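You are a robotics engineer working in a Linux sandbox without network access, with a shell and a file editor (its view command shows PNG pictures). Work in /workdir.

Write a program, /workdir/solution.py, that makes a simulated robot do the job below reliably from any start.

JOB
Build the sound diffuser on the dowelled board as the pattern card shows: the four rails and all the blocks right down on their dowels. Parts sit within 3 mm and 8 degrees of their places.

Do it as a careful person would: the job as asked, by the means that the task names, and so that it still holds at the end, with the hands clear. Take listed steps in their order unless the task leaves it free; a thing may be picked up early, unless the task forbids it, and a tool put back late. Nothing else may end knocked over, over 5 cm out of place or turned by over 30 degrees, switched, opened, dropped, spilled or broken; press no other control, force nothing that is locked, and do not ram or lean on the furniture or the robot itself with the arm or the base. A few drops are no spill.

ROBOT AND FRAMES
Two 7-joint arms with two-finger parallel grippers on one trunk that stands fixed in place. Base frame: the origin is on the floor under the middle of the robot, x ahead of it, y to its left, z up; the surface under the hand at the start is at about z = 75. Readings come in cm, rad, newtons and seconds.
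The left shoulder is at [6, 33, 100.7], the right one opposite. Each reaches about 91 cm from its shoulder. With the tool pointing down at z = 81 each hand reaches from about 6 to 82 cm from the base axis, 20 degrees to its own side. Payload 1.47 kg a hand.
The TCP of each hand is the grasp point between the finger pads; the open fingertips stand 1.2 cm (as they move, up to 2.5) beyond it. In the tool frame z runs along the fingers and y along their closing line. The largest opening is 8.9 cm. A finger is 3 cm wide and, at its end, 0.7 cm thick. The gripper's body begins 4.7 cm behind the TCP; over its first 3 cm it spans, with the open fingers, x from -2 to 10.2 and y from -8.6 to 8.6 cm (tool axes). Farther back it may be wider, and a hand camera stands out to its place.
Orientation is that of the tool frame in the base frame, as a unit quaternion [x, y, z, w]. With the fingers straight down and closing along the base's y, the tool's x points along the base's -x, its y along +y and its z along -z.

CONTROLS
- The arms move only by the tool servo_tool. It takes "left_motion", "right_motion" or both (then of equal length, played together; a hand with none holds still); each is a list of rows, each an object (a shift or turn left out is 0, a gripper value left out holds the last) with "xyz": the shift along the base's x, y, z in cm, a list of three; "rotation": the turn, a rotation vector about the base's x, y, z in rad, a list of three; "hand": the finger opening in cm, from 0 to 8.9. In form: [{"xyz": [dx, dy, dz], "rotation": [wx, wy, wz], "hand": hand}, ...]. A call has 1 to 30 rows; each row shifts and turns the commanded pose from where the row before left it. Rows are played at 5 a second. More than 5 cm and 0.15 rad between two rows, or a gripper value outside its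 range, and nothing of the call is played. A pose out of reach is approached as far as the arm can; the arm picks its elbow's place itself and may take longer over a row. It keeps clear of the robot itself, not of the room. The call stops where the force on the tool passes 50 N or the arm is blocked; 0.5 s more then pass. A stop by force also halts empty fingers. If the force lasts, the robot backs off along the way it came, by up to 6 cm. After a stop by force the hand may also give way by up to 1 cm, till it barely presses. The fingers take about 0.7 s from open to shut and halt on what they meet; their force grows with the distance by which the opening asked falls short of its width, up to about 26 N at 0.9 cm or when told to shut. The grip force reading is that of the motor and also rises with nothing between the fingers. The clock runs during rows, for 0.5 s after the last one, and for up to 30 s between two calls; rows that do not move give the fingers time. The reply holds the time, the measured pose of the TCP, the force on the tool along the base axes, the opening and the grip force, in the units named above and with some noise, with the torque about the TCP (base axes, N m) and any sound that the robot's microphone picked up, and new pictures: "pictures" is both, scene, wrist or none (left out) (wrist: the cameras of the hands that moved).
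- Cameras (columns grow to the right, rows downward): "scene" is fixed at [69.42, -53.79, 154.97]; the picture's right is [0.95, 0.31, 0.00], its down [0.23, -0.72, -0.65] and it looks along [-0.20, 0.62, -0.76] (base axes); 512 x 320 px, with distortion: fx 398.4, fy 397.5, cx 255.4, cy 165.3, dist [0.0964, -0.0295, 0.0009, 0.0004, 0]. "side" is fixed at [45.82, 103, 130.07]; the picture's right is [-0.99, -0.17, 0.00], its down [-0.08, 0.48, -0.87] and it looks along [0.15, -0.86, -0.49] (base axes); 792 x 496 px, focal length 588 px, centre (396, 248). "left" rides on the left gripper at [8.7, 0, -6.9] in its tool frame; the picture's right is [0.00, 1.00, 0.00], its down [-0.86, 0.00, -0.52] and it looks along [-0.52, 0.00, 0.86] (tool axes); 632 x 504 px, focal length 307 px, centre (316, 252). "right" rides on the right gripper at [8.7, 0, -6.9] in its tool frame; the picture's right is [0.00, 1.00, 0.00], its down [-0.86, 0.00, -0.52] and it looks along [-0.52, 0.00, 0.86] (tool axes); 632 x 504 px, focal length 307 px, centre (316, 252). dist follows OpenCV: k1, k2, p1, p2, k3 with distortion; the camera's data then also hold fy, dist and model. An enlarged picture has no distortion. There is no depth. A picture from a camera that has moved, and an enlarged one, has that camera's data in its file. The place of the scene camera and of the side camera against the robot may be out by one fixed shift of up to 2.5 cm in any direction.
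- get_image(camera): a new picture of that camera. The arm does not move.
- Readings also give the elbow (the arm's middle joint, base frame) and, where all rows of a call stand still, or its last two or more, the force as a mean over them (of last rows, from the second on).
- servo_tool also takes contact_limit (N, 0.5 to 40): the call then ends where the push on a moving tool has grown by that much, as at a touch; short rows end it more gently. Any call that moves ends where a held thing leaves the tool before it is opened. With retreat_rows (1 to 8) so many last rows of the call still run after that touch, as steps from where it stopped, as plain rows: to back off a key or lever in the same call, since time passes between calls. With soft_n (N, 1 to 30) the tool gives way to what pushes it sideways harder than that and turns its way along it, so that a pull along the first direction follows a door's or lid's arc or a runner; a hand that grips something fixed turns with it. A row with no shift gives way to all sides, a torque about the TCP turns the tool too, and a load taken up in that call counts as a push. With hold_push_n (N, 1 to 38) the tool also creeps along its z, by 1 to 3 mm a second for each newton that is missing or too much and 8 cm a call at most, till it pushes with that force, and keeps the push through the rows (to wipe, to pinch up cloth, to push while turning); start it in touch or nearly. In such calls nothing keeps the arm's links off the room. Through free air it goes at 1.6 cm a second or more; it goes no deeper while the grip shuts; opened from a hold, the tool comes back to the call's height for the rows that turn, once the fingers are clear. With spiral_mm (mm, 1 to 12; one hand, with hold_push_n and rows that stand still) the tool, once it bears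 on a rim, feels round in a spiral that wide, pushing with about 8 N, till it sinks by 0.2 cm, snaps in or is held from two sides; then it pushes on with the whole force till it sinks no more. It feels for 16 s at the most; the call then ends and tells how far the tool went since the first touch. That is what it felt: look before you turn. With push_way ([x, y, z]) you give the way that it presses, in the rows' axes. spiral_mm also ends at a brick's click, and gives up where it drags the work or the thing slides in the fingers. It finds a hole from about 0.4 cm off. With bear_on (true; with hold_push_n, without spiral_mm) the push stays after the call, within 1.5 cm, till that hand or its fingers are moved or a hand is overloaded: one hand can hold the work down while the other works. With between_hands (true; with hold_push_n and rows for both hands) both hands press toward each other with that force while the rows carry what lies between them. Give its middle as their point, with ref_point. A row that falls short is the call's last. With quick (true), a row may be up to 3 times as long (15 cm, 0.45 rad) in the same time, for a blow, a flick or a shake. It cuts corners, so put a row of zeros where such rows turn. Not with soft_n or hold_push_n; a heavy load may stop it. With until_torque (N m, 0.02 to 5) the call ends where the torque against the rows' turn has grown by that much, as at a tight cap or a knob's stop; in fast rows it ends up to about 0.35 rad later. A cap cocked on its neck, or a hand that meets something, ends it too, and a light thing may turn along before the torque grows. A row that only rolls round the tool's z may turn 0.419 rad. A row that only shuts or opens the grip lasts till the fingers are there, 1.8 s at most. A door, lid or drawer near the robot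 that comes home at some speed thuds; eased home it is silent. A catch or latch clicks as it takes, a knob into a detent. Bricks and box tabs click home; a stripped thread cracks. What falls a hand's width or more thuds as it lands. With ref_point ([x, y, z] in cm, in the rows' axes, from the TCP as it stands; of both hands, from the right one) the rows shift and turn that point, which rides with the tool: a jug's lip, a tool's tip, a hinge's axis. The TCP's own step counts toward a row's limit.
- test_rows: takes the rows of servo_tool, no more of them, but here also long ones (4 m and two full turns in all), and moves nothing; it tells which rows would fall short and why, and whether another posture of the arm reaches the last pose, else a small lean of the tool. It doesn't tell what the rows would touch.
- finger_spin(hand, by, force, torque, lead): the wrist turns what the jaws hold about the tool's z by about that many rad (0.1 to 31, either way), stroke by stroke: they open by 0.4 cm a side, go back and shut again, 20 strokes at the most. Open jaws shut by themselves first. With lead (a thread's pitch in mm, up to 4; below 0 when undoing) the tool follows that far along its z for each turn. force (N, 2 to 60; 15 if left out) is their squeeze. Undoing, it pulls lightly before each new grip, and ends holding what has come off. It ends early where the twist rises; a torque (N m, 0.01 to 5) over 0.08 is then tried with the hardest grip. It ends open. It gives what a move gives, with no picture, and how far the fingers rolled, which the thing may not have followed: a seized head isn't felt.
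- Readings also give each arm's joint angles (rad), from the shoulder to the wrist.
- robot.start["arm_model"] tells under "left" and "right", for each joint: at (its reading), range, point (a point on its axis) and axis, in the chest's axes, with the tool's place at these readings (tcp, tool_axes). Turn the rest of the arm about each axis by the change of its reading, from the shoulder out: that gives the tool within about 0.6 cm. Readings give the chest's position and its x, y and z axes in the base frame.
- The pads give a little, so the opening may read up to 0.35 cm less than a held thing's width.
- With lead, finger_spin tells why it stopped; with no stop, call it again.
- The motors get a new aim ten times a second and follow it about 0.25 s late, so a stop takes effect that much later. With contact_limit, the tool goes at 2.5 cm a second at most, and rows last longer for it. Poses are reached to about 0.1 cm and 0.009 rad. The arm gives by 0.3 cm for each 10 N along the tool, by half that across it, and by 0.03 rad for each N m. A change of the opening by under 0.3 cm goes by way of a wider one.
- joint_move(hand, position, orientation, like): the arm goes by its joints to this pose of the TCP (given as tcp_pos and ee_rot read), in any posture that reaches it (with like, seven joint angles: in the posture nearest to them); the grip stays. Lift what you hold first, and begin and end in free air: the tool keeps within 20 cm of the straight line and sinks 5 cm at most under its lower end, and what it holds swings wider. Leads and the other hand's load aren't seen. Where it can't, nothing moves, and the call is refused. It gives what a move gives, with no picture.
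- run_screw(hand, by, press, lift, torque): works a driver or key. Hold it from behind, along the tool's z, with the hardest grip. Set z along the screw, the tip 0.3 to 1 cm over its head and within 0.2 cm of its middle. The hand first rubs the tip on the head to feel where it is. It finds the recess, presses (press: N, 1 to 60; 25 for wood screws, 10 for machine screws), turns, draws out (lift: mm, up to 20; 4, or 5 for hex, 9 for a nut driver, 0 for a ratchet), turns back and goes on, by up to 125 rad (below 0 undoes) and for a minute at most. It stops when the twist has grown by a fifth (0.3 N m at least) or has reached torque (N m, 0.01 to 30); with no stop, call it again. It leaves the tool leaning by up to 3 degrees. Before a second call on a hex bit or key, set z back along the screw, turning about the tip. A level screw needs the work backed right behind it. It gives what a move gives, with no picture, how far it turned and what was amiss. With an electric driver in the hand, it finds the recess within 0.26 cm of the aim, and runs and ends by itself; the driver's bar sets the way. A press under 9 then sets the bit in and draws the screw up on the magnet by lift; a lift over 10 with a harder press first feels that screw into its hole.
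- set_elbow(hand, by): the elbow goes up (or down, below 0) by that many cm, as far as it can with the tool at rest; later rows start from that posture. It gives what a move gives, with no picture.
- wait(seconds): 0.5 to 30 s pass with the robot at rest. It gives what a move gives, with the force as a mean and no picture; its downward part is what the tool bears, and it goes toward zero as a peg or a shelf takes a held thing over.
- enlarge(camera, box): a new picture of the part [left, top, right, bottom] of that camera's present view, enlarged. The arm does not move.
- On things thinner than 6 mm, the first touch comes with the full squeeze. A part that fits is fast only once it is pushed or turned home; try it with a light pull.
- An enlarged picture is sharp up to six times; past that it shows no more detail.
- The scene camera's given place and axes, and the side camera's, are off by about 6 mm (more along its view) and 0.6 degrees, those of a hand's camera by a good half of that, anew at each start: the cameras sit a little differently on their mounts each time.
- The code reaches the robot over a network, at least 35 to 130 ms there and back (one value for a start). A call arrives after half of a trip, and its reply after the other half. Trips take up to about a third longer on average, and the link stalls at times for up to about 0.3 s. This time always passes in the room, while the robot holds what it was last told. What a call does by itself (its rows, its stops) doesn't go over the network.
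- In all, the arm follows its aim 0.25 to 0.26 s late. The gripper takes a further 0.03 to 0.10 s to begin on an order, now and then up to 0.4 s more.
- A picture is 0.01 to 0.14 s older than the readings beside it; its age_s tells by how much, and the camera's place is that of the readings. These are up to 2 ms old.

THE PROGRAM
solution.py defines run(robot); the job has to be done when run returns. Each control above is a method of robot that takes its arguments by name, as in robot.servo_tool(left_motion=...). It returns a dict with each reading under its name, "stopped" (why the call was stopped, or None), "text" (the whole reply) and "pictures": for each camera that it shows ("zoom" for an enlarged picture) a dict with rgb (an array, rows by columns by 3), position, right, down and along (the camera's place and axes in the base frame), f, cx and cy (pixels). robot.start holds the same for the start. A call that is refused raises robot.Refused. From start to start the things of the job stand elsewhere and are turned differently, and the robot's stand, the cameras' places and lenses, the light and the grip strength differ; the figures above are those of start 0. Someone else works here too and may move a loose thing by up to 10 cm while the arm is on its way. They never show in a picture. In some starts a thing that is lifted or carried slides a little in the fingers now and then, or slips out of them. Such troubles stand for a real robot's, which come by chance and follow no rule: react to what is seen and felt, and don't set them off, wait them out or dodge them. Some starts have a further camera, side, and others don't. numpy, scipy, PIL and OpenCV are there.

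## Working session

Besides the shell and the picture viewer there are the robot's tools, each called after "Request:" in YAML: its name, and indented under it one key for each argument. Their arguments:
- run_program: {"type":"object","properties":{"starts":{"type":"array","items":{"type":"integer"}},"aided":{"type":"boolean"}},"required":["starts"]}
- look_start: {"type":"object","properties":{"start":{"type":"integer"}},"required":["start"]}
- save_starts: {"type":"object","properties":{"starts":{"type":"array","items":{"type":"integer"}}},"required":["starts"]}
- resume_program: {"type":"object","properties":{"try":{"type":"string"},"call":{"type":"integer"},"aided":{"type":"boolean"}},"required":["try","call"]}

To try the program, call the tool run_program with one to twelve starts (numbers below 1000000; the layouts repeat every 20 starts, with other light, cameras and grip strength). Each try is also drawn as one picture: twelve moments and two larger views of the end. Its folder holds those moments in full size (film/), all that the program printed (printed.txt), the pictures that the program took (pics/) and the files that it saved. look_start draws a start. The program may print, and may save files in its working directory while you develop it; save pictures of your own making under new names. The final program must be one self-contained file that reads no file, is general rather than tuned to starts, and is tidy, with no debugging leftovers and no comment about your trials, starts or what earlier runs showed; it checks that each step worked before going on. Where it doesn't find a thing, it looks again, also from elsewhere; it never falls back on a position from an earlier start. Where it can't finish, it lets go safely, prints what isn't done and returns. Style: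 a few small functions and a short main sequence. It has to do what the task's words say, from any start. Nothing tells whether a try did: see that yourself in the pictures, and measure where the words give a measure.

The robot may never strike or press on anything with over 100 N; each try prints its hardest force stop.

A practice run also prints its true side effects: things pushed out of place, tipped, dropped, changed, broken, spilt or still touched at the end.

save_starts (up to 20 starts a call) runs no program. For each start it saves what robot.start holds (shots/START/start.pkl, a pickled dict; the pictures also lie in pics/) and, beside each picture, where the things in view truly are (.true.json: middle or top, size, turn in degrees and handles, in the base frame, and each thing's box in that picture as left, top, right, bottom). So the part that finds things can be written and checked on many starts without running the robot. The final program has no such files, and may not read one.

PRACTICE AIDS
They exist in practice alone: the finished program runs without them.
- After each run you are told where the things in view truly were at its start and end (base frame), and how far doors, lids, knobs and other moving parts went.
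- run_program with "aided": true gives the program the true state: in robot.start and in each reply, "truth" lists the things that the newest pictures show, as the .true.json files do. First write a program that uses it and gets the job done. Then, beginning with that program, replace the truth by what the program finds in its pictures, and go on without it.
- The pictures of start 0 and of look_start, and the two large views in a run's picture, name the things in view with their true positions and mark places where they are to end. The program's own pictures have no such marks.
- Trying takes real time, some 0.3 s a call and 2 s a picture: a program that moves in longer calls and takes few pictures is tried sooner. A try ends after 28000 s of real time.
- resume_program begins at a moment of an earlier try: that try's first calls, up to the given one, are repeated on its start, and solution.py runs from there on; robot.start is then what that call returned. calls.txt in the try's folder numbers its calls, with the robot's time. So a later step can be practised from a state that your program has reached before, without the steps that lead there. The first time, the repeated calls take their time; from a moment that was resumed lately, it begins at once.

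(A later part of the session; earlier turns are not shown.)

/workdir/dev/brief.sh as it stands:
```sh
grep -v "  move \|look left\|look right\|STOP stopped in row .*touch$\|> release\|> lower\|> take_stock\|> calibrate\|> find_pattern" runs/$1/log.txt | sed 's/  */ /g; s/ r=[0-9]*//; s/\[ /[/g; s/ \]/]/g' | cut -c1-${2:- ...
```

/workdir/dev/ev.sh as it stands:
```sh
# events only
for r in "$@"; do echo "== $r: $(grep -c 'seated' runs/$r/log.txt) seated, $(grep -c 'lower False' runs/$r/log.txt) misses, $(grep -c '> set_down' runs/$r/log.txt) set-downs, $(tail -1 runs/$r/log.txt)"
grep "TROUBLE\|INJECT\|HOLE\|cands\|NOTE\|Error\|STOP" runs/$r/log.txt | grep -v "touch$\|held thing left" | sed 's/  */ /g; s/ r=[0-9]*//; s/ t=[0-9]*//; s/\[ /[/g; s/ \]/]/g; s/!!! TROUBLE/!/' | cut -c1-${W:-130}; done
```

Request:
run_program:
  starts: [0,1,7,13]

```text
start 0: the program ran to its end; ended at 851 s after 397 calls; force stops 0; side effects: none; picture: runs/016_start0/film.png
truly, at the start (base frame, cm): dowelled board middle [55.8, 18.0, 76.7], turned -96.0 degrees; edge rail middle [55.0, 36.6, 76.3], turned -3.0 degrees; edge rail middle [56.8, 32.8, 76.3], turned 0.0 degrees; edge rail middle [55.7, 4.0, 76.3], turned -1.0 degrees; edge rail middle [60.1, -2.0, 76.3], turned -7.0 degrees; short diffuser block middle [50.7, 56.8, 77.5], turned -81.0 degrees; short diffuser block middle [41.0, 41.9, 77.5], turned -90.0 degrees; short diffuser block middle [40.3, -0.3, 77.5], turned -112.0 degrees; short diffuser block middle [45.9, -17.2, 77.5], turned -83.0 degrees; middle diffuser block middle [58.9, 56.3, 78.8], turned -64.0 degrees; middle diffuser block middle [52.0, 44.2, 78.8], turned -93.0 degrees; middle diffuser block middle [49.8, -8.0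, 78.8], turned -81.0 degrees; middle diffuser block middle [53.7, -19.8, 78.8], turned -124.0 degrees; long diffuser block middle [64.7, 42.2, 80.0], turned -85.0 degrees; long diffuser block middle [58.1, 44.5, 80.0], turned -81.0 degrees; long diffuser block middle [57.9, -9.1, 80.0], turned -89.0 degrees
truly, at the end (base frame, cm): dowelled board middle [55.8, 18.0, 76.7], turned -96.0 degrees; edge rail middle [55.6, 8.5, 78.1], turned -6.0 degrees; edge rail middle [46.2, 18.2, 78.1], turned 84.0 degrees; edge rail middle [65.3, 17.8, 78.1], turned 84.0 degrees; edge rail middle [55.9, 27.5, 78.1], turned -6.0 degrees; short diffuser block middle [39.3, -0.1, 77.1], turned -158.0 degrees; short diffuser block middle [39.3, 41.8, 77.5], turned -80.0 degrees; short diffuser block middle [54.3, 24.7, 79.3], turned -96.0 degrees; short diffuser block middle [49.6, 20.8, 79.3], turned 85.0 degrees; middle diffuser block middle [58.9, 56.3, 78.8], turned -64.0 degrees; middle diffuser block middle [44.9, 44.0, 77.1], turned -81.0 degrees; middle diffuser block middle [49.8, -8.0, 78.8], turned -81.0 degrees; middle diffuser block middle [53.7, -19.8, 78.8], turned -124.0 degrees; long diffuser block middle [64.7, 42.2, 80.0], turned -85.0 degrees; long diffuser block middle [52.7, 43.3, 79.2], turned -81.0 degrees; long diffuser block middle [57.9, -9.1, 80.0], turned -89.0 degrees
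a teal part slipped out of the fingers
a rail part slipped out of the fingers
a cream part slipped out of the fingers
solution.py:1304: UserWarning: Gimbal lock detected. Setting third angle to zero since it is not possible to uniquely determine all angles.
  _log('>',name,*map(_d,a),k or '')
solution.py:1083: UserWarning: Gimbal lock detected. Setting third angle to zero since it is not possible to uniquely determine all angles.
  if fit(part, [view], self.things(), spans=(0.9, 0.9, 0.12)) < 0.45:
solution.py:1363: UserWarning: Gimbal lock detected. Setting third angle to zero since it is not possible to uniquely determine all angles.
  r=_pf(self,hand); _log('   place',_d(r),'hand',_p(r.pose@hand.grip)); return r
the arm did not get where it should
the arm did not get where it should
the arm did not get where it should
the arm did not get where it should
the arm did not get where it should
a cream part slipped out of the fingers
the arm did not get where it should
the arm did not get where it should
the arm did not get where it should
the arm did not get where it should
the arm did not get where it should
the arm did not get where it should
the arm did not get where it should
Not done, still to be seated: cream, teal, orange, teal, orange, brown, brown, cream, orange, teal, orange, brown, teal, brown

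start 1: the program ran to its end; ended at 478 s after 276 calls; force stops 0; side effects: none; picture: runs/016_start1/film.png
truly, at the start (base frame, cm): dowelled board middle [49.9, 22.8, 76.7], turned -100.0 degrees; edge rail middle [48.4, 42.8, 76.3], turned -11.0 degrees; edge rail middle [48.1, 37.6, 76.3], turned 2.0 degrees; edge rail middle [47.9, 8.0, 76.3], turned -2.0 degrees; edge rail middle [51.1, 3.1, 76.3], turned 6.0 degrees; short diffuser block middle [38.7, 60.1, 77.5], turned -104.0 degrees; short diffuser block middle [34.6, 46.2, 77.5], turned -86.0 degrees; short diffuser block middle [37.2, -0.3, 77.5], turned -74.0 degrees; short diffuser block middle [36.3, -7.9, 77.5], turned -73.0 degrees; middle diffuser block middle [46.3, 62.4, 78.8], turned 53.0 degrees; middle diffuser block middle [45.0, 51.7, 78.8], turned -66.0 degrees; middle diffuser block middle [45.8, -2.9, 78.8], turned -69.0 degrees; middle diffuser block middle [48.6, -13.5, 78.8], turned 144.0 degrees; long diffuser block middle [53.9, 59.2, 80.0], turned -93.0 degrees; long diffuser block middle [53.4, 51.0, 80.0], turned -125.0 degrees; long diffuser block middle [56.7, -3.8, 80.0], turned -117.0 degrees
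truly, at the end (base frame, cm): dowelled board middle [49.9, 22.8, 76.7], turned -100.0 degrees; edge rail middle [48.4, 42.8, 76.3], turned -11.0 degrees; edge rail middle [48.1, 37.6, 76.3], turned 2.0 degrees; edge rail middle [47.9, 8.0, 76.3], turned -2.0 degrees; edge rail middle [50.0, -0.7, 78.4], turned 146.0 degrees; short diffuser block middle [38.7, 60.1, 77.5], turned -104.0 degrees; short diffuser block middle [34.6, 46.2, 77.5], turned -86.0 degrees; short diffuser block middle [37.2, -0.3, 77.5], turned -74.0 degrees; short diffuser block middle [36.3, -7.9, 77.5], turned -73.0 degrees; middle diffuser block middle [46.3, 62.4, 78.8], turned 53.0 degrees; middle diffuser block middle [45.0, 51.7, 78.8], turned -66.0 degrees; middle diffuser block middle [35.1, 31.8, 78.8], turned -74.0 degrees; middle diffuser block middle [48.6, -13.5, 78.8], turned 144.0 degrees; long diffuser block middle [53.9, 59.2, 80.0], turned -93.0 degrees; long diffuser block middle [53.4, 51.0, 80.0], turned -125.0 degrees; long diffuser block middle [59.5, -6.0, 77.1], turned -138.0 degrees
a rail part slipped out of the fingers
solution.py:1363: UserWarning: Gimbal lock detected. Setting third angle to zero since it is not possible to uniquely determine all angles.
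  r=_pf(self,hand); _log('   place',_d(r),'hand',_p(r.pose@hand.grip)); return r
solution.py:1304: UserWarning: Gimbal lock detected. Setting third angle to zero since it is not possible to uniquely determine all angles.
  _log('>',name,*map(_d,a),k or '')
solution.py:1083: UserWarning: Gimbal lock detected. Setting third angle to zero since it is not possible to uniquely determine all angles.
  if fit(part, [view], self.things(), spans=(0.9, 0.9, 0.12)) < 0.45:
the arm did not get where it should
the arm did not get where it should
the arm did not get where it should
the arm did not get where it should
a rail part slipped out of the fingers
the arm did not get where it should
the arm did not get where it should
the arm did not get where it should
the arm did not get where it should
the arm did not get where it should
the arm did not get where it should
the arm did not get where it should
the arm did not get where it should
the arm did not get where it should
the arm did not get where it should
Not done, still to be seated: rail, rail, rail, rail, cream, teal, cream, orange, teal, orange, brown, cream, brown, cream, orange, teal, orange, brown, teal, brown

start 7: the program ran to its end; ended at 2742 s after 988 calls; force stops 0; side effects: diffuser cream on the floor; picture: runs/016_start7/film.png
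truly, at the start (base frame, cm): dowelled board middle [45.1, 11.4, 76.7], turned -91.0 degrees; edge rail middle [50.6, 34.4, 76.3], turned 2.0 degrees; edge rail middle [43.4, 28.1, 76.3], turned 5.0 degrees; edge rail middle [46.0, -1.8, 76.3], turned 1.0 degrees; edge rail middle [43.1, -5.4, 76.3], turned -2.0 degrees; short diffuser block middle [44.1, 51.5, 77.5], turned -174.0 degrees; short diffuser block middle [30.2, 37.2, 77.5], turned -65.0 degrees; short diffuser block middle [29.5, -1.0, 77.5], turned -82.0 degrees; short diffuser block middle [36.8, -12.2, 77.5], turned -66.0 degrees; middle diffuser block middle [36.6, 46.5, 78.8], turned -77.0 degrees; middle diffuser block middle [41.8, 40.2, 78.8], turned -81.0 degrees; middle diffuser block middle [43.5, -10.9, 78.8], turned -85.0 degrees; middle diffuser block middle [40.3, -23.3, 78.8], turned -99.0 degrees; long diffuser block middle [51.0, 49.9, 80.0], turned 166.0 degrees; long diffuser block middle [49.2, 40.4, 80.0], turned -117.0 degrees; long diffuser block middle [52.1, -10.9, 80.0], turned -85.0 degrees
truly, at the end (base frame, cm): dowelled board middle [45.1, 11.4, 76.7], turned -91.0 degrees; edge rail middle [45.8, 1.9, 78.1], turned 179.0 degrees; edge rail middle [54.6, 12.1, 78.1], turned -91.0 degrees; edge rail middle [35.6, 10.8, 78.1], turned -91.0 degrees; edge rail middle [44.4, 21.0, 78.1], turned 179.0 degrees; short diffuser block middle [88.6, 50.9, 2.1], turned 82.0 degrees; short diffuser block middle [47.2, 9.3, 79.3], turned 89.0 degrees; short diffuser block middle [38.7, 13.7, 79.3], turned 89.0 degrees; short diffuser block middle [43.1, 17.9, 79.3], turned -1.0 degrees; middle diffuser block middle [36.6, 46.5, 78.8], turned -77.0 degrees; middle diffuser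 block middle [41.8, 40.2, 78.8], turned -81.0 degrees; middle diffuser block middle [43.5, -10.9, 78.8], turned -85.0 degrees; middle diffuser block middle [40.3, -23.3, 78.8], turned -99.0 degrees; long diffuser block middle [51.0, 49.9, 80.0], turned 166.0 degrees; long diffuser block middle [31.6, 28.0, 80.0], turned -117.0 degrees; long diffuser block middle [52.1, -10.9, 80.0], turned -85.0 degrees
a cream part slipped out of the fingers
a cream part was not found
a cream part was not found
no hand gets at a cream part
a cream part was not found
a cream part was not found
a cream part was not found
a cream part was not found
a cream part was not found
a cream part was not found
the arm did not get where it should
the arm did not get where it should
the arm did not get where it should
the arm did not get where it should
the arm did not get where it should
the arm did not get where it should
Not done, still to be seated: cream, teal, orange, teal, orange, brown, brown, orange, teal, orange, brown, teal, brown

start 13: the program ran to its end; ended at 2877 s after 1033 calls; force stops 0; side effects: diffuser orange on the floor; picture: runs/016_start13/film.png
truly, at the start (base frame, cm): dowelled board middle [52.1, 9.3, 76.7], turned -89.0 degrees; edge rail middle [51.9, 26.7, 76.3], turned 0.0 degrees; edge rail middle [51.6, 23.2, 76.3], turned 1.0 degrees; edge rail middle [45.4, -6.2, 76.3], turned 9.0 degrees; edge rail middle [51.8, -11.5, 76.3], turned 2.0 degrees; short diffuser block middle [39.7, 45.3, 77.5], turned -84.0 degrees; short diffuser block middle [37.4, 26.3, 77.5], turned -71.0 degrees; short diffuser block middle [35.0, -18.5, 77.5], turned -123.0 degrees; short diffuser block middle [36.5, -28.0, 77.5], turned -109.0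 degrees; middle diffuser block middle [50.7, 41.1, 78.8], turned -89.0 degrees; middle diffuser block middle [46.3, 34.5, 78.8], turned -90.0 degrees; middle diffuser block middle [45.4, -17.4, 78.8], turned -88.0 degrees; middle diffuser block middle [45.6, -29.2, 78.8], turned -52.0 degrees; long diffuser block middle [57.2, 40.4, 80.0], turned -71.0 degrees; long diffuser block middle [54.4, 32.7, 80.0], turned -99.0 degrees; long diffuser block middle [54.6, -18.0, 80.0], turned 70.0 degrees
truly, at the end (base frame, cm): dowelled board middle [52.1, 9.3, 76.7], turned -89.0 degrees; edge rail middle [61.5, 10.2, 78.1], turned -89.0 degrees; edge rail middle [53.0, -0.2, 78.1], turned -179.0 degrees; edge rail middle [51.1, 18.7, 78.1], turned -179.0 degrees; edge rail middle [42.6, 8.3, 78.1], turned -89.0 degrees; short diffuser block middle [49.8, 15.7, 79.3], turned -88.0 degrees; short diffuser block middle [54.3, 7.1, 79.3], turned -90.0 degrees; short diffuser block middle [45.6, 11.3, 79.3], turned 1.0 degrees; short diffuser block middle [45.7, 2.7, 79.3], turned 1.0 degrees; middle diffuser block middle [50.0, 7.1, 80.5], turned -89.0 degrees; middle diffuser block middle [54.2, 11.4, 80.5], turned -89.0 degrees; middle diffuser block middle [58.6, 2.9, 80.5], turned -89.0 degrees; middle diffuser block middle [53.5, 117.7, 2.1], turned -128.0 degrees; long diffuser block middle [57.2, 40.4, 80.0], turned -71.0 degrees; long diffuser block middle [50.7, -8.6, 80.0], turned 137.0 degrees; long diffuser block middle [54.6, -17.8, 80.0], turned 66.0 degrees
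a teal part slipped out of the fingers
a teal part slipped out of the fingers
the fingers missed the part
a orange part slipped out of the fingers
solution.py:1363: UserWarning: Gimbal lock detected. Setting third angle to zero since it is not possible to uniquely determine all angles.
  r=_pf(self,hand); _log('   place',_d(r),'hand',_p(r.pose@hand.grip)); return r
solution.py:1304: UserWarning: Gimbal lock detected. Setting third angle to zero since it is not possible to uniquely determine all angles.
  _log('>',name,*map(_d,a),k or '')
solution.py:1083: UserWarning: Gimbal lock detected. Setting third angle to zero since it is not possible to uniquely determine all angles.
  if fit(part, [view], self.things(), spans=(0.9, 0.9, 0.12)) < 0.45:
solution.py:1358: UserWarning: Gimbal lock detected. Setting third angle to zero since it is not possible to uniquely determine all angles.
  if r: _log('   HOLE',_d(part))
a orange part slipped out of the fingers
a orange part slipped out of the fingers
a orange part slipped out of the fingers
a orange part slipped out of the fingers
a orange part was not found
a orange part was not found
a orange part was not found
a orange part was not found
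a orange part was not found
a orange part was not found
a orange part was not found
a orange part was not found
Not done, still to be seated: teal, orange, teal, brown, brown, teal, brown, teal, brown
```

```bash
cd /workdir && W=150 bash dev/ev.sh 016_start7 | head -8; W=150 bash dev/ev.sh 016_start13 | head -28; grep -B3 -A4 "slipped" runs/016_start7/log.txt | sed 's/  */ /g' | cut -c1-170
```

```text
== 016_start7: 7 seated, 0 misses, 1 set-downs, [988 t=2742 r=4059] end
[139] INJECT cream 17 21
[141] ! a cream part slipped out of the fingers [39.71 19.19 92.3]
[151] cands cream ['0.92[29.5 -0.9 77.5][0. 0. 1.]', '0.89[30.3 37.2 77.5][0. 0. 1.]', '0.53[65.4 15.4 77.5][0. 0. 1.]']
[161] cands cream ['0.92[29.5 -0.9 77.5][0. 0. 1.]', '0.92[30.3 37.2 77.5][0. 0. 1.]', '0.62[69.7 22.5 77.5][0. 0. 1.]']
[171] cands cream ['0.89[30.2 37.2 77.5][0. 0. 1.]', '0.86[29.4 -1. 77.5][0. 0. 1.]', '0.75[74. 20.9 77.5][0. 0. 1.]']
[182] cands cream ['0.91[29.6 -1. 77.5][0. 0. 1.]', '0.69[40.3 -23.3 77.5][0. 0. 1.]', '0.67[43.6 -10.9 77.5][0. 0. 1.]']
[193] cands cream ['0.88[30.2 37.3 77.5][0. 0. 1.]', '0.83[29.4 -0.8 77.5][0. 0. 1.]', '0.53[73.7 18.1 77.5][0. 0. 1.]']
== 016_start13: 11 seated, 0 misses, 6 set-downs, [1033 t=2877 r=4112] end
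[90] ! a teal part slipped out of the fingers [54.68 32.7 90.82]
[100] cands teal ['0.96[54.8 32.7 80.][0. 0. 1.]', '0.96[54.8 32.7 80.][0. 0. 1.]', '0.96[54.8 32.7 80.][0. 0. 1.]']
[106] INJECT teal 9 24
[108] ! a teal part slipped out of the fingers [48.58 16.49 94.49]
[118] cands teal ['0.96[54.6 -17.9 80.][0. 0. 1.]', '0.92[47.5 2.7 80.8][0.99 -0. 0.12]', '0.92[57.2 40.3 80.][0. 0. 1.]']
[298] ! the fingers missed the part [45.64 -29.27 78.75]
[309] cands orange ['0.96[47.9 -24. 78.8][0. 0. 1.]', '0.95[47.9 -24. 78.8][0. 0. 1.]', '0.95[47.9 -24. 78.8][0. 0. 1.]']
[314] INJECT orange 6 9
[316] ! a orange part slipped out of the fingers [47.96 -24.1 89.75]
[326] cands orange ['1.00[49.8 14.3 78.8][0. 0. 1.]', '0.91[51. -22.8 79.][0.68 0. -0.74]', '0.91[51. -22.8 79.][-0. -0.68 0.74]']
[326] cands teal ['0.92[58.2 -34.5 77.1][1. 0. 0.]', '0.92[58.2 -34.5 77.1][1. 0. 0.]', '0.92[58.2 -34.5 77.1][1. 0. 0.]']
[355] HOLE orange@[44.59 28.85 77.06] [-158.9 90. 0.]
[360] INJECT orange 6 10
[362] ! a orange part slipped out of the fingers [44.67 28.72 88.7]
[373] cands orange ['0.89[45.2 27.7 77.1][1. 0. 0.]', '0.89[45.2 27.7 77.1][1. 0. 0.]', '0.89[45.2 27.7 77.1][1. 0. 0.]']
[378] INJECT orange 7 10
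[380] ! a orange part slipped out of the fingers [45.21 27.75 90.47]
[390] cands orange ['0.82[45.8 35.7 77.1][1. 0. 0.]', '0.82[45.8 35.7 77.1][1. 0. 0.]', '0.82[45.8 35.7 77.1][1. 0. 0.]']
[396] ! a orange part slipped out of the fingers [45.78 35.77 94.55]
[406] cands orange ['0.95[43.8 23.7 77.7][0.9 -0.44 0.01]', '0.95[43.8 23.7 77.7][0.9 -0.44 0.01]', '0.94[43.8 23.7 77.7][0.9 -0.44 0.01]']
[413] INJECT orange 7 14
[415] ! a orange part slipped out of the fingers [42.22 26.4 93.65]
[425] cands orange ['0.73[59.4 1.8 78.8][0. 0. 1.]', '0.67[50.3 6.2 78.8][0. 0. 1.]', '0.60[45.6 3.2 78.8][0. 0. 1.]']
[435] cands orange ['0.66[54.3 7.3 78.8][0. 0. 1.]', '0.61[45.9 11.2 78.8][0. 0. 1.]', '0.59[77.2 20.2 78.8][0. 0. 1.]']
[445] cands orange ['0.64[45.9 3.4 78.8][0. 0. 1.]', '0.56[45.7 11.8 78.8][0. 0. 1.]', '0.55[54. 5.5 78.8][0. 0. 1.]']
[456] cands orange ['0.73[45.8 10.7 78.8][0. 0. 1.]', '0.71[49.9 15. 78.8][0. 0. 1.]', '0.62[45.9 2.3 78.8][0. 0. 1.]']
[467] cands orange ['0.66[54.6 6.9 78.8][0. 0. 1.]', '0.59[50.1 16. 78.8][0. 0. 1.]', '0.57[45.1 7.3 78.8][0. 0. 1.]']
[139 t=311 r=520] move l [44.28 51.42 93.65] [-174.1 0. 0. ] err [0.08 0.25 0.02] [-0.24 0.22 -0.02] F [-0.1 0.3 -0.1] o 4.16 q7 -19 -20 st 39 
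[139 t=311 r=520] > seat slot cream [-6.5 2.2] [0. 0. 0.] [0. 0. 0.] 
[139 t=311 r=520] INJECT cream 17 21
[141 t=318 r=530] !!! TROUBLE a cream part slipped out of the fingers [39.71 19.19 92.3 ]
[141 t=318 r=530] move l [38.68 13.63 93.65] [178.8 -0.2 -0. ] err [0.97 5.57 0.11] [-0.23 -0.1 1.04] F [ 0.4 0. -0.5] o 0.01 q7 18 30 st 35 
[141 t=318 r=530] > recover ([39.71 19.19 92.3 ]) 
[141 t=318 r=530] > look_around [39.71 19.19 92.3 ] 
[142 t=322 r=533] move l [ 39.71 15.19 108. ] [90. 0. 0.] err [-0.29 0.11 0.1 ] [ 0.08 -0.24 0. ] F [0.2 0.7 0.1] o 8.87 q7 -63 -62 st 44 
```

```bash
cd /workdir && for s in 0 1; do grep -m1 -B14 -A12 "TROUBLE the arm" runs/016_start$s/log.txt | sed 's/  */ /g; s/ r=[0-9]*//' | grep -v "look " | cut -c1-210; echo; done
```

```text
[242 t=602] move l [44.5 1.46 78.51] [ -0.7 -39.5 0. ] err [0.01 0.02 1.14] [-0.1 -0.13 0.3 ] F [0.1 0.1 0.6] o 4.11 q7 21 -141 st 32 4
[244 t=605] move l [44.51 1.48 92.49] [ -0.7 -39.5 0. ] err [ 0.01 0. -0.01] [-0.06 -0.14 0.19] F [ 0.9 -0.4 0.2] o 5.36 q7 22 -141 st 33 
[245 t=605] > pick cream@[46.24 1.47 77.5 ] [-0.7 0. 0. ] left [0. 0. 1.5] [0. 0. 0.] 
[246 t=607] move l [46.24 1.47 92. ] [-0.7 0. 0. ] err [-0.06 -0.08 -0.04] [ 0.23 -0.12 0.15] F [ 0.8 -0.7 -0.3] o 8.88 q7 10 -143 st 46 
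[247 t=607] fit cream 1.00 [46.23 1.47 77.5 ] [-0.3 0. 0. ] moved [-0.01 0. 0. ] [0.5 0. 0. ]
[248 t=612] move l [46.22 1.47 83.5 ] [-0.3 0. 0. ] err [-0.08 -0.01 0.07] [ 0.23 -0. 0.16] F [ 0.2 -1.2 -0.7] o 5.35 q7 7 -142 st 44 6
[249 t=614] move l [46.22 1.47 79. ] [-0.3 0. 0. ] err [-0.03 -0.06 0.02] [ 0.11 -0. 0.16] F [-0.2 0.2 0. ] o 5.35 q7 6 -142 st 44 6
[251 t=618] move l [46.21 1.44 93.55] [-0.3 0. 0. ] err [-0.02 0.04 -0.03] [ 0.23 -0. 0.16] F [0.3 0. 0.5] o 4.16 q7 11 -142 st 47 
[251 t=618] > seat slot cream [ 2.2 -2.2] [0. 0. 0.] [-90. 0. 0.] 
[252 t=624] NOTE left hand out of reach, approached as far as the arm can row 24 (row 24: joint 6, 7 at its end (1 is at the shoulder); short by 0.5 cm and 0.122 rad)
[253 t=624] NOTE left hand out of reach, approached as far as the arm can row 1 (row 1: joint 6, 7 at its end (1 is at the shoulder); short by 0.5 cm and 0.122 rad)
[253 t=624] move l [57.67 15.55 93.55] [-95.9 0. 0. ] err [-3.6 -4.03 -0.16] [ -0.04 -0.7 -80.98] F [-0.3 -0.4 -0.4] o 4.16 q7 175 103 st 50 
[253 t=624] !!! TROUBLE the arm did not get where it should [57.67 15.55 93.55]
[253 t=624] > recover ([57.67 15.55 93.55]) 
[253 t=624] > find_board 
[254 t=628] move l [ 49.74 17.88 106. ] [180. 16. 0.] err [-0.05 0.1 0. ] [ 21.77 -0. -77.88] F [ 1. 0.4 -0.5] o 4.16 q7 89 19 st 42 
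[254 t=628] !!! TROUBLE the arm did not get where it should [ 49.74 17.88 106. ]
[255 t=628] > set_down left 
[255 t=628] place cream@[40.79 0. 77.5 ] [99.5 0. 0. ] hand [40.79 -0.03 79.05] [99.5 0. 0. ]
[256 t=632] move l [40.79 -0.03 93.55] [99.5 0. 0. ] err [ 0.02 -0.15 0.03] [ -0.15 0.78 -80.84] F [ 0. -0.1 0.8] o 4.16 q7 37 -37 st 44 
[256 t=632] !!! TROUBLE the arm did not get where it should [40.79 -0.03 93.55]
[256 t=632] > recover ([57.67 15.55 93.55], [40.79 -0.03 93.55]) 
[256 t=632] > find_board 
[257 t=635] move l [ 49.79 18. 106. ] [180. 16. 0.] err [0.04 0.13 0.13] [ 21.88 -0.37 -77.74] F [-0.6 0.1 0.2] o 4.16 q7 88 19 st 42 

[72 t=214] move l [ 45.25 -1.68 104.53] [165.7 88.8 15.7] err [ 0.03 0. -0.04] [-0.23 0.01 0.16] F [-0.7 -0.4 0.3] o 3.4 q7 -4 11 st 27 
[73 t=214] > move_aside rail@[47.15 -2.74 84.4 ] [60. 90. 0.] 
[73 t=214] > pick rail@[47.15 -2.74 84.4 ] [60. 90. 0.] left [-7.71 0. 1.86] [ 0. -15. 0.] 
[74 t=218] move l [ 50.25 2.63 100.35] [60. 75. 0.] err [ 0.08 0.13 -0.1 ] [0.12 0.32 0.29] F [-0.3 -0.4 0.2] o 8.86 q7 73 -86 st 50 
[75 t=218] fit rail 0.82 [46.65 -2.82 84.4 ] [59.1 90. 0. ] moved [ 0. 0.4 -0.32] [0. 0. 0.9]
[76 t=222] move l [49.83 2.5 93.28] [59.1 75. 0. ] err [-0.06 -0.06 0.04] [ 0.05 0.29 -0.28] F [-0.3 -0.2 0.6] o 2.35 q7 65 -86 st 50 6
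[77 t=225] move l [47.6 -1.23 92.11] [59.1 75. 0. ] err [-0.05 -0.05 -0. ] [ 0.04 0.26 -0.06] F [-0.2 0.3 0.2] o 2.35 q7 61 -81 st 48 6
[79 t=229] move l [ 47.58 -1.25 107.16] [59.1 75. 0. ] err [ 0. 0.04 -0.05] [ 0.04 0.26 -0.06] F [ 0.4 -0.1 0. ] o 1.6 q7 79 -81 st 50 
[79 t=229] > set_down left 
[79 t=229] place rail@[44.07 -7.14 76.3 ] [59.1 0. 0. ] hand [ 40.11 -13.75 78.1 ] [ 59.1 -14.9 0. ]
[80 t=231] NOTE left hand out of reach, approached as far as the arm can row 6 (row 6: joint 6 at its end (1 is at the shoulder); short by 0.6 cm and 0.052 rad)
[80 t=231] move l [ 40.11 -13.75 97.27] [ 59.1 -14.9 0. ] err [3.93 6.71 5.24] [-41.3 24.45 0.27] F [ 0.5 0.7 -1.9] o 1.6 q7 96 -67 st 57 
[80 t=231] !!! TROUBLE the arm did not get where it should [ 40.11 -13.75 97.27]
[80 t=231] > recover ([ 40.11 -13.75 97.27]) 
[80 t=231] > find_board 
[81 t=235] move l [ 44.07 22.86 106. ] [180. 16. 0.] err [-0.11 0.09 -0.1 ] [ -0.18 -47.6 0.45] F [ 0. -0.5 0.2] o 1.6 q7 121 15 st 37 
[81 t=235] !!! TROUBLE the arm did not get where it should [ 44.07 22.86 106. ]
[82 t=235] > set_down left 
[82 t=235] place rail@[51.53 1.94 76.3 ] [0.3 0. 0. ] hand [43.82 1.9 78.1 ] [ 0.3 -14.9 0. ]
[83 t=240] NOTE left hand out of reach, approached as far as the arm can row 19 (row 19: joint 5, 6 at its end (1 is at the shoulder); short by 0.4 cm and 0.07 rad)
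[83 t=240] move l [43.82 1.9 97.27] [ 0.3 -14.9 0. ] err [-0.02 4.14 1.63] [-17.24 51.94 32.66] F [-0.3 0.2 0.5] o 1.6 q7 70 -140 st 41 
[83 t=240] !!! TROUBLE the arm did not get where it should [43.82 1.9 97.27]
[83 t=240] > recover ([ 40.11 -13.75 97.27], [43.82 1.9 97.27]) 
[83 t=240] > find_board 
```

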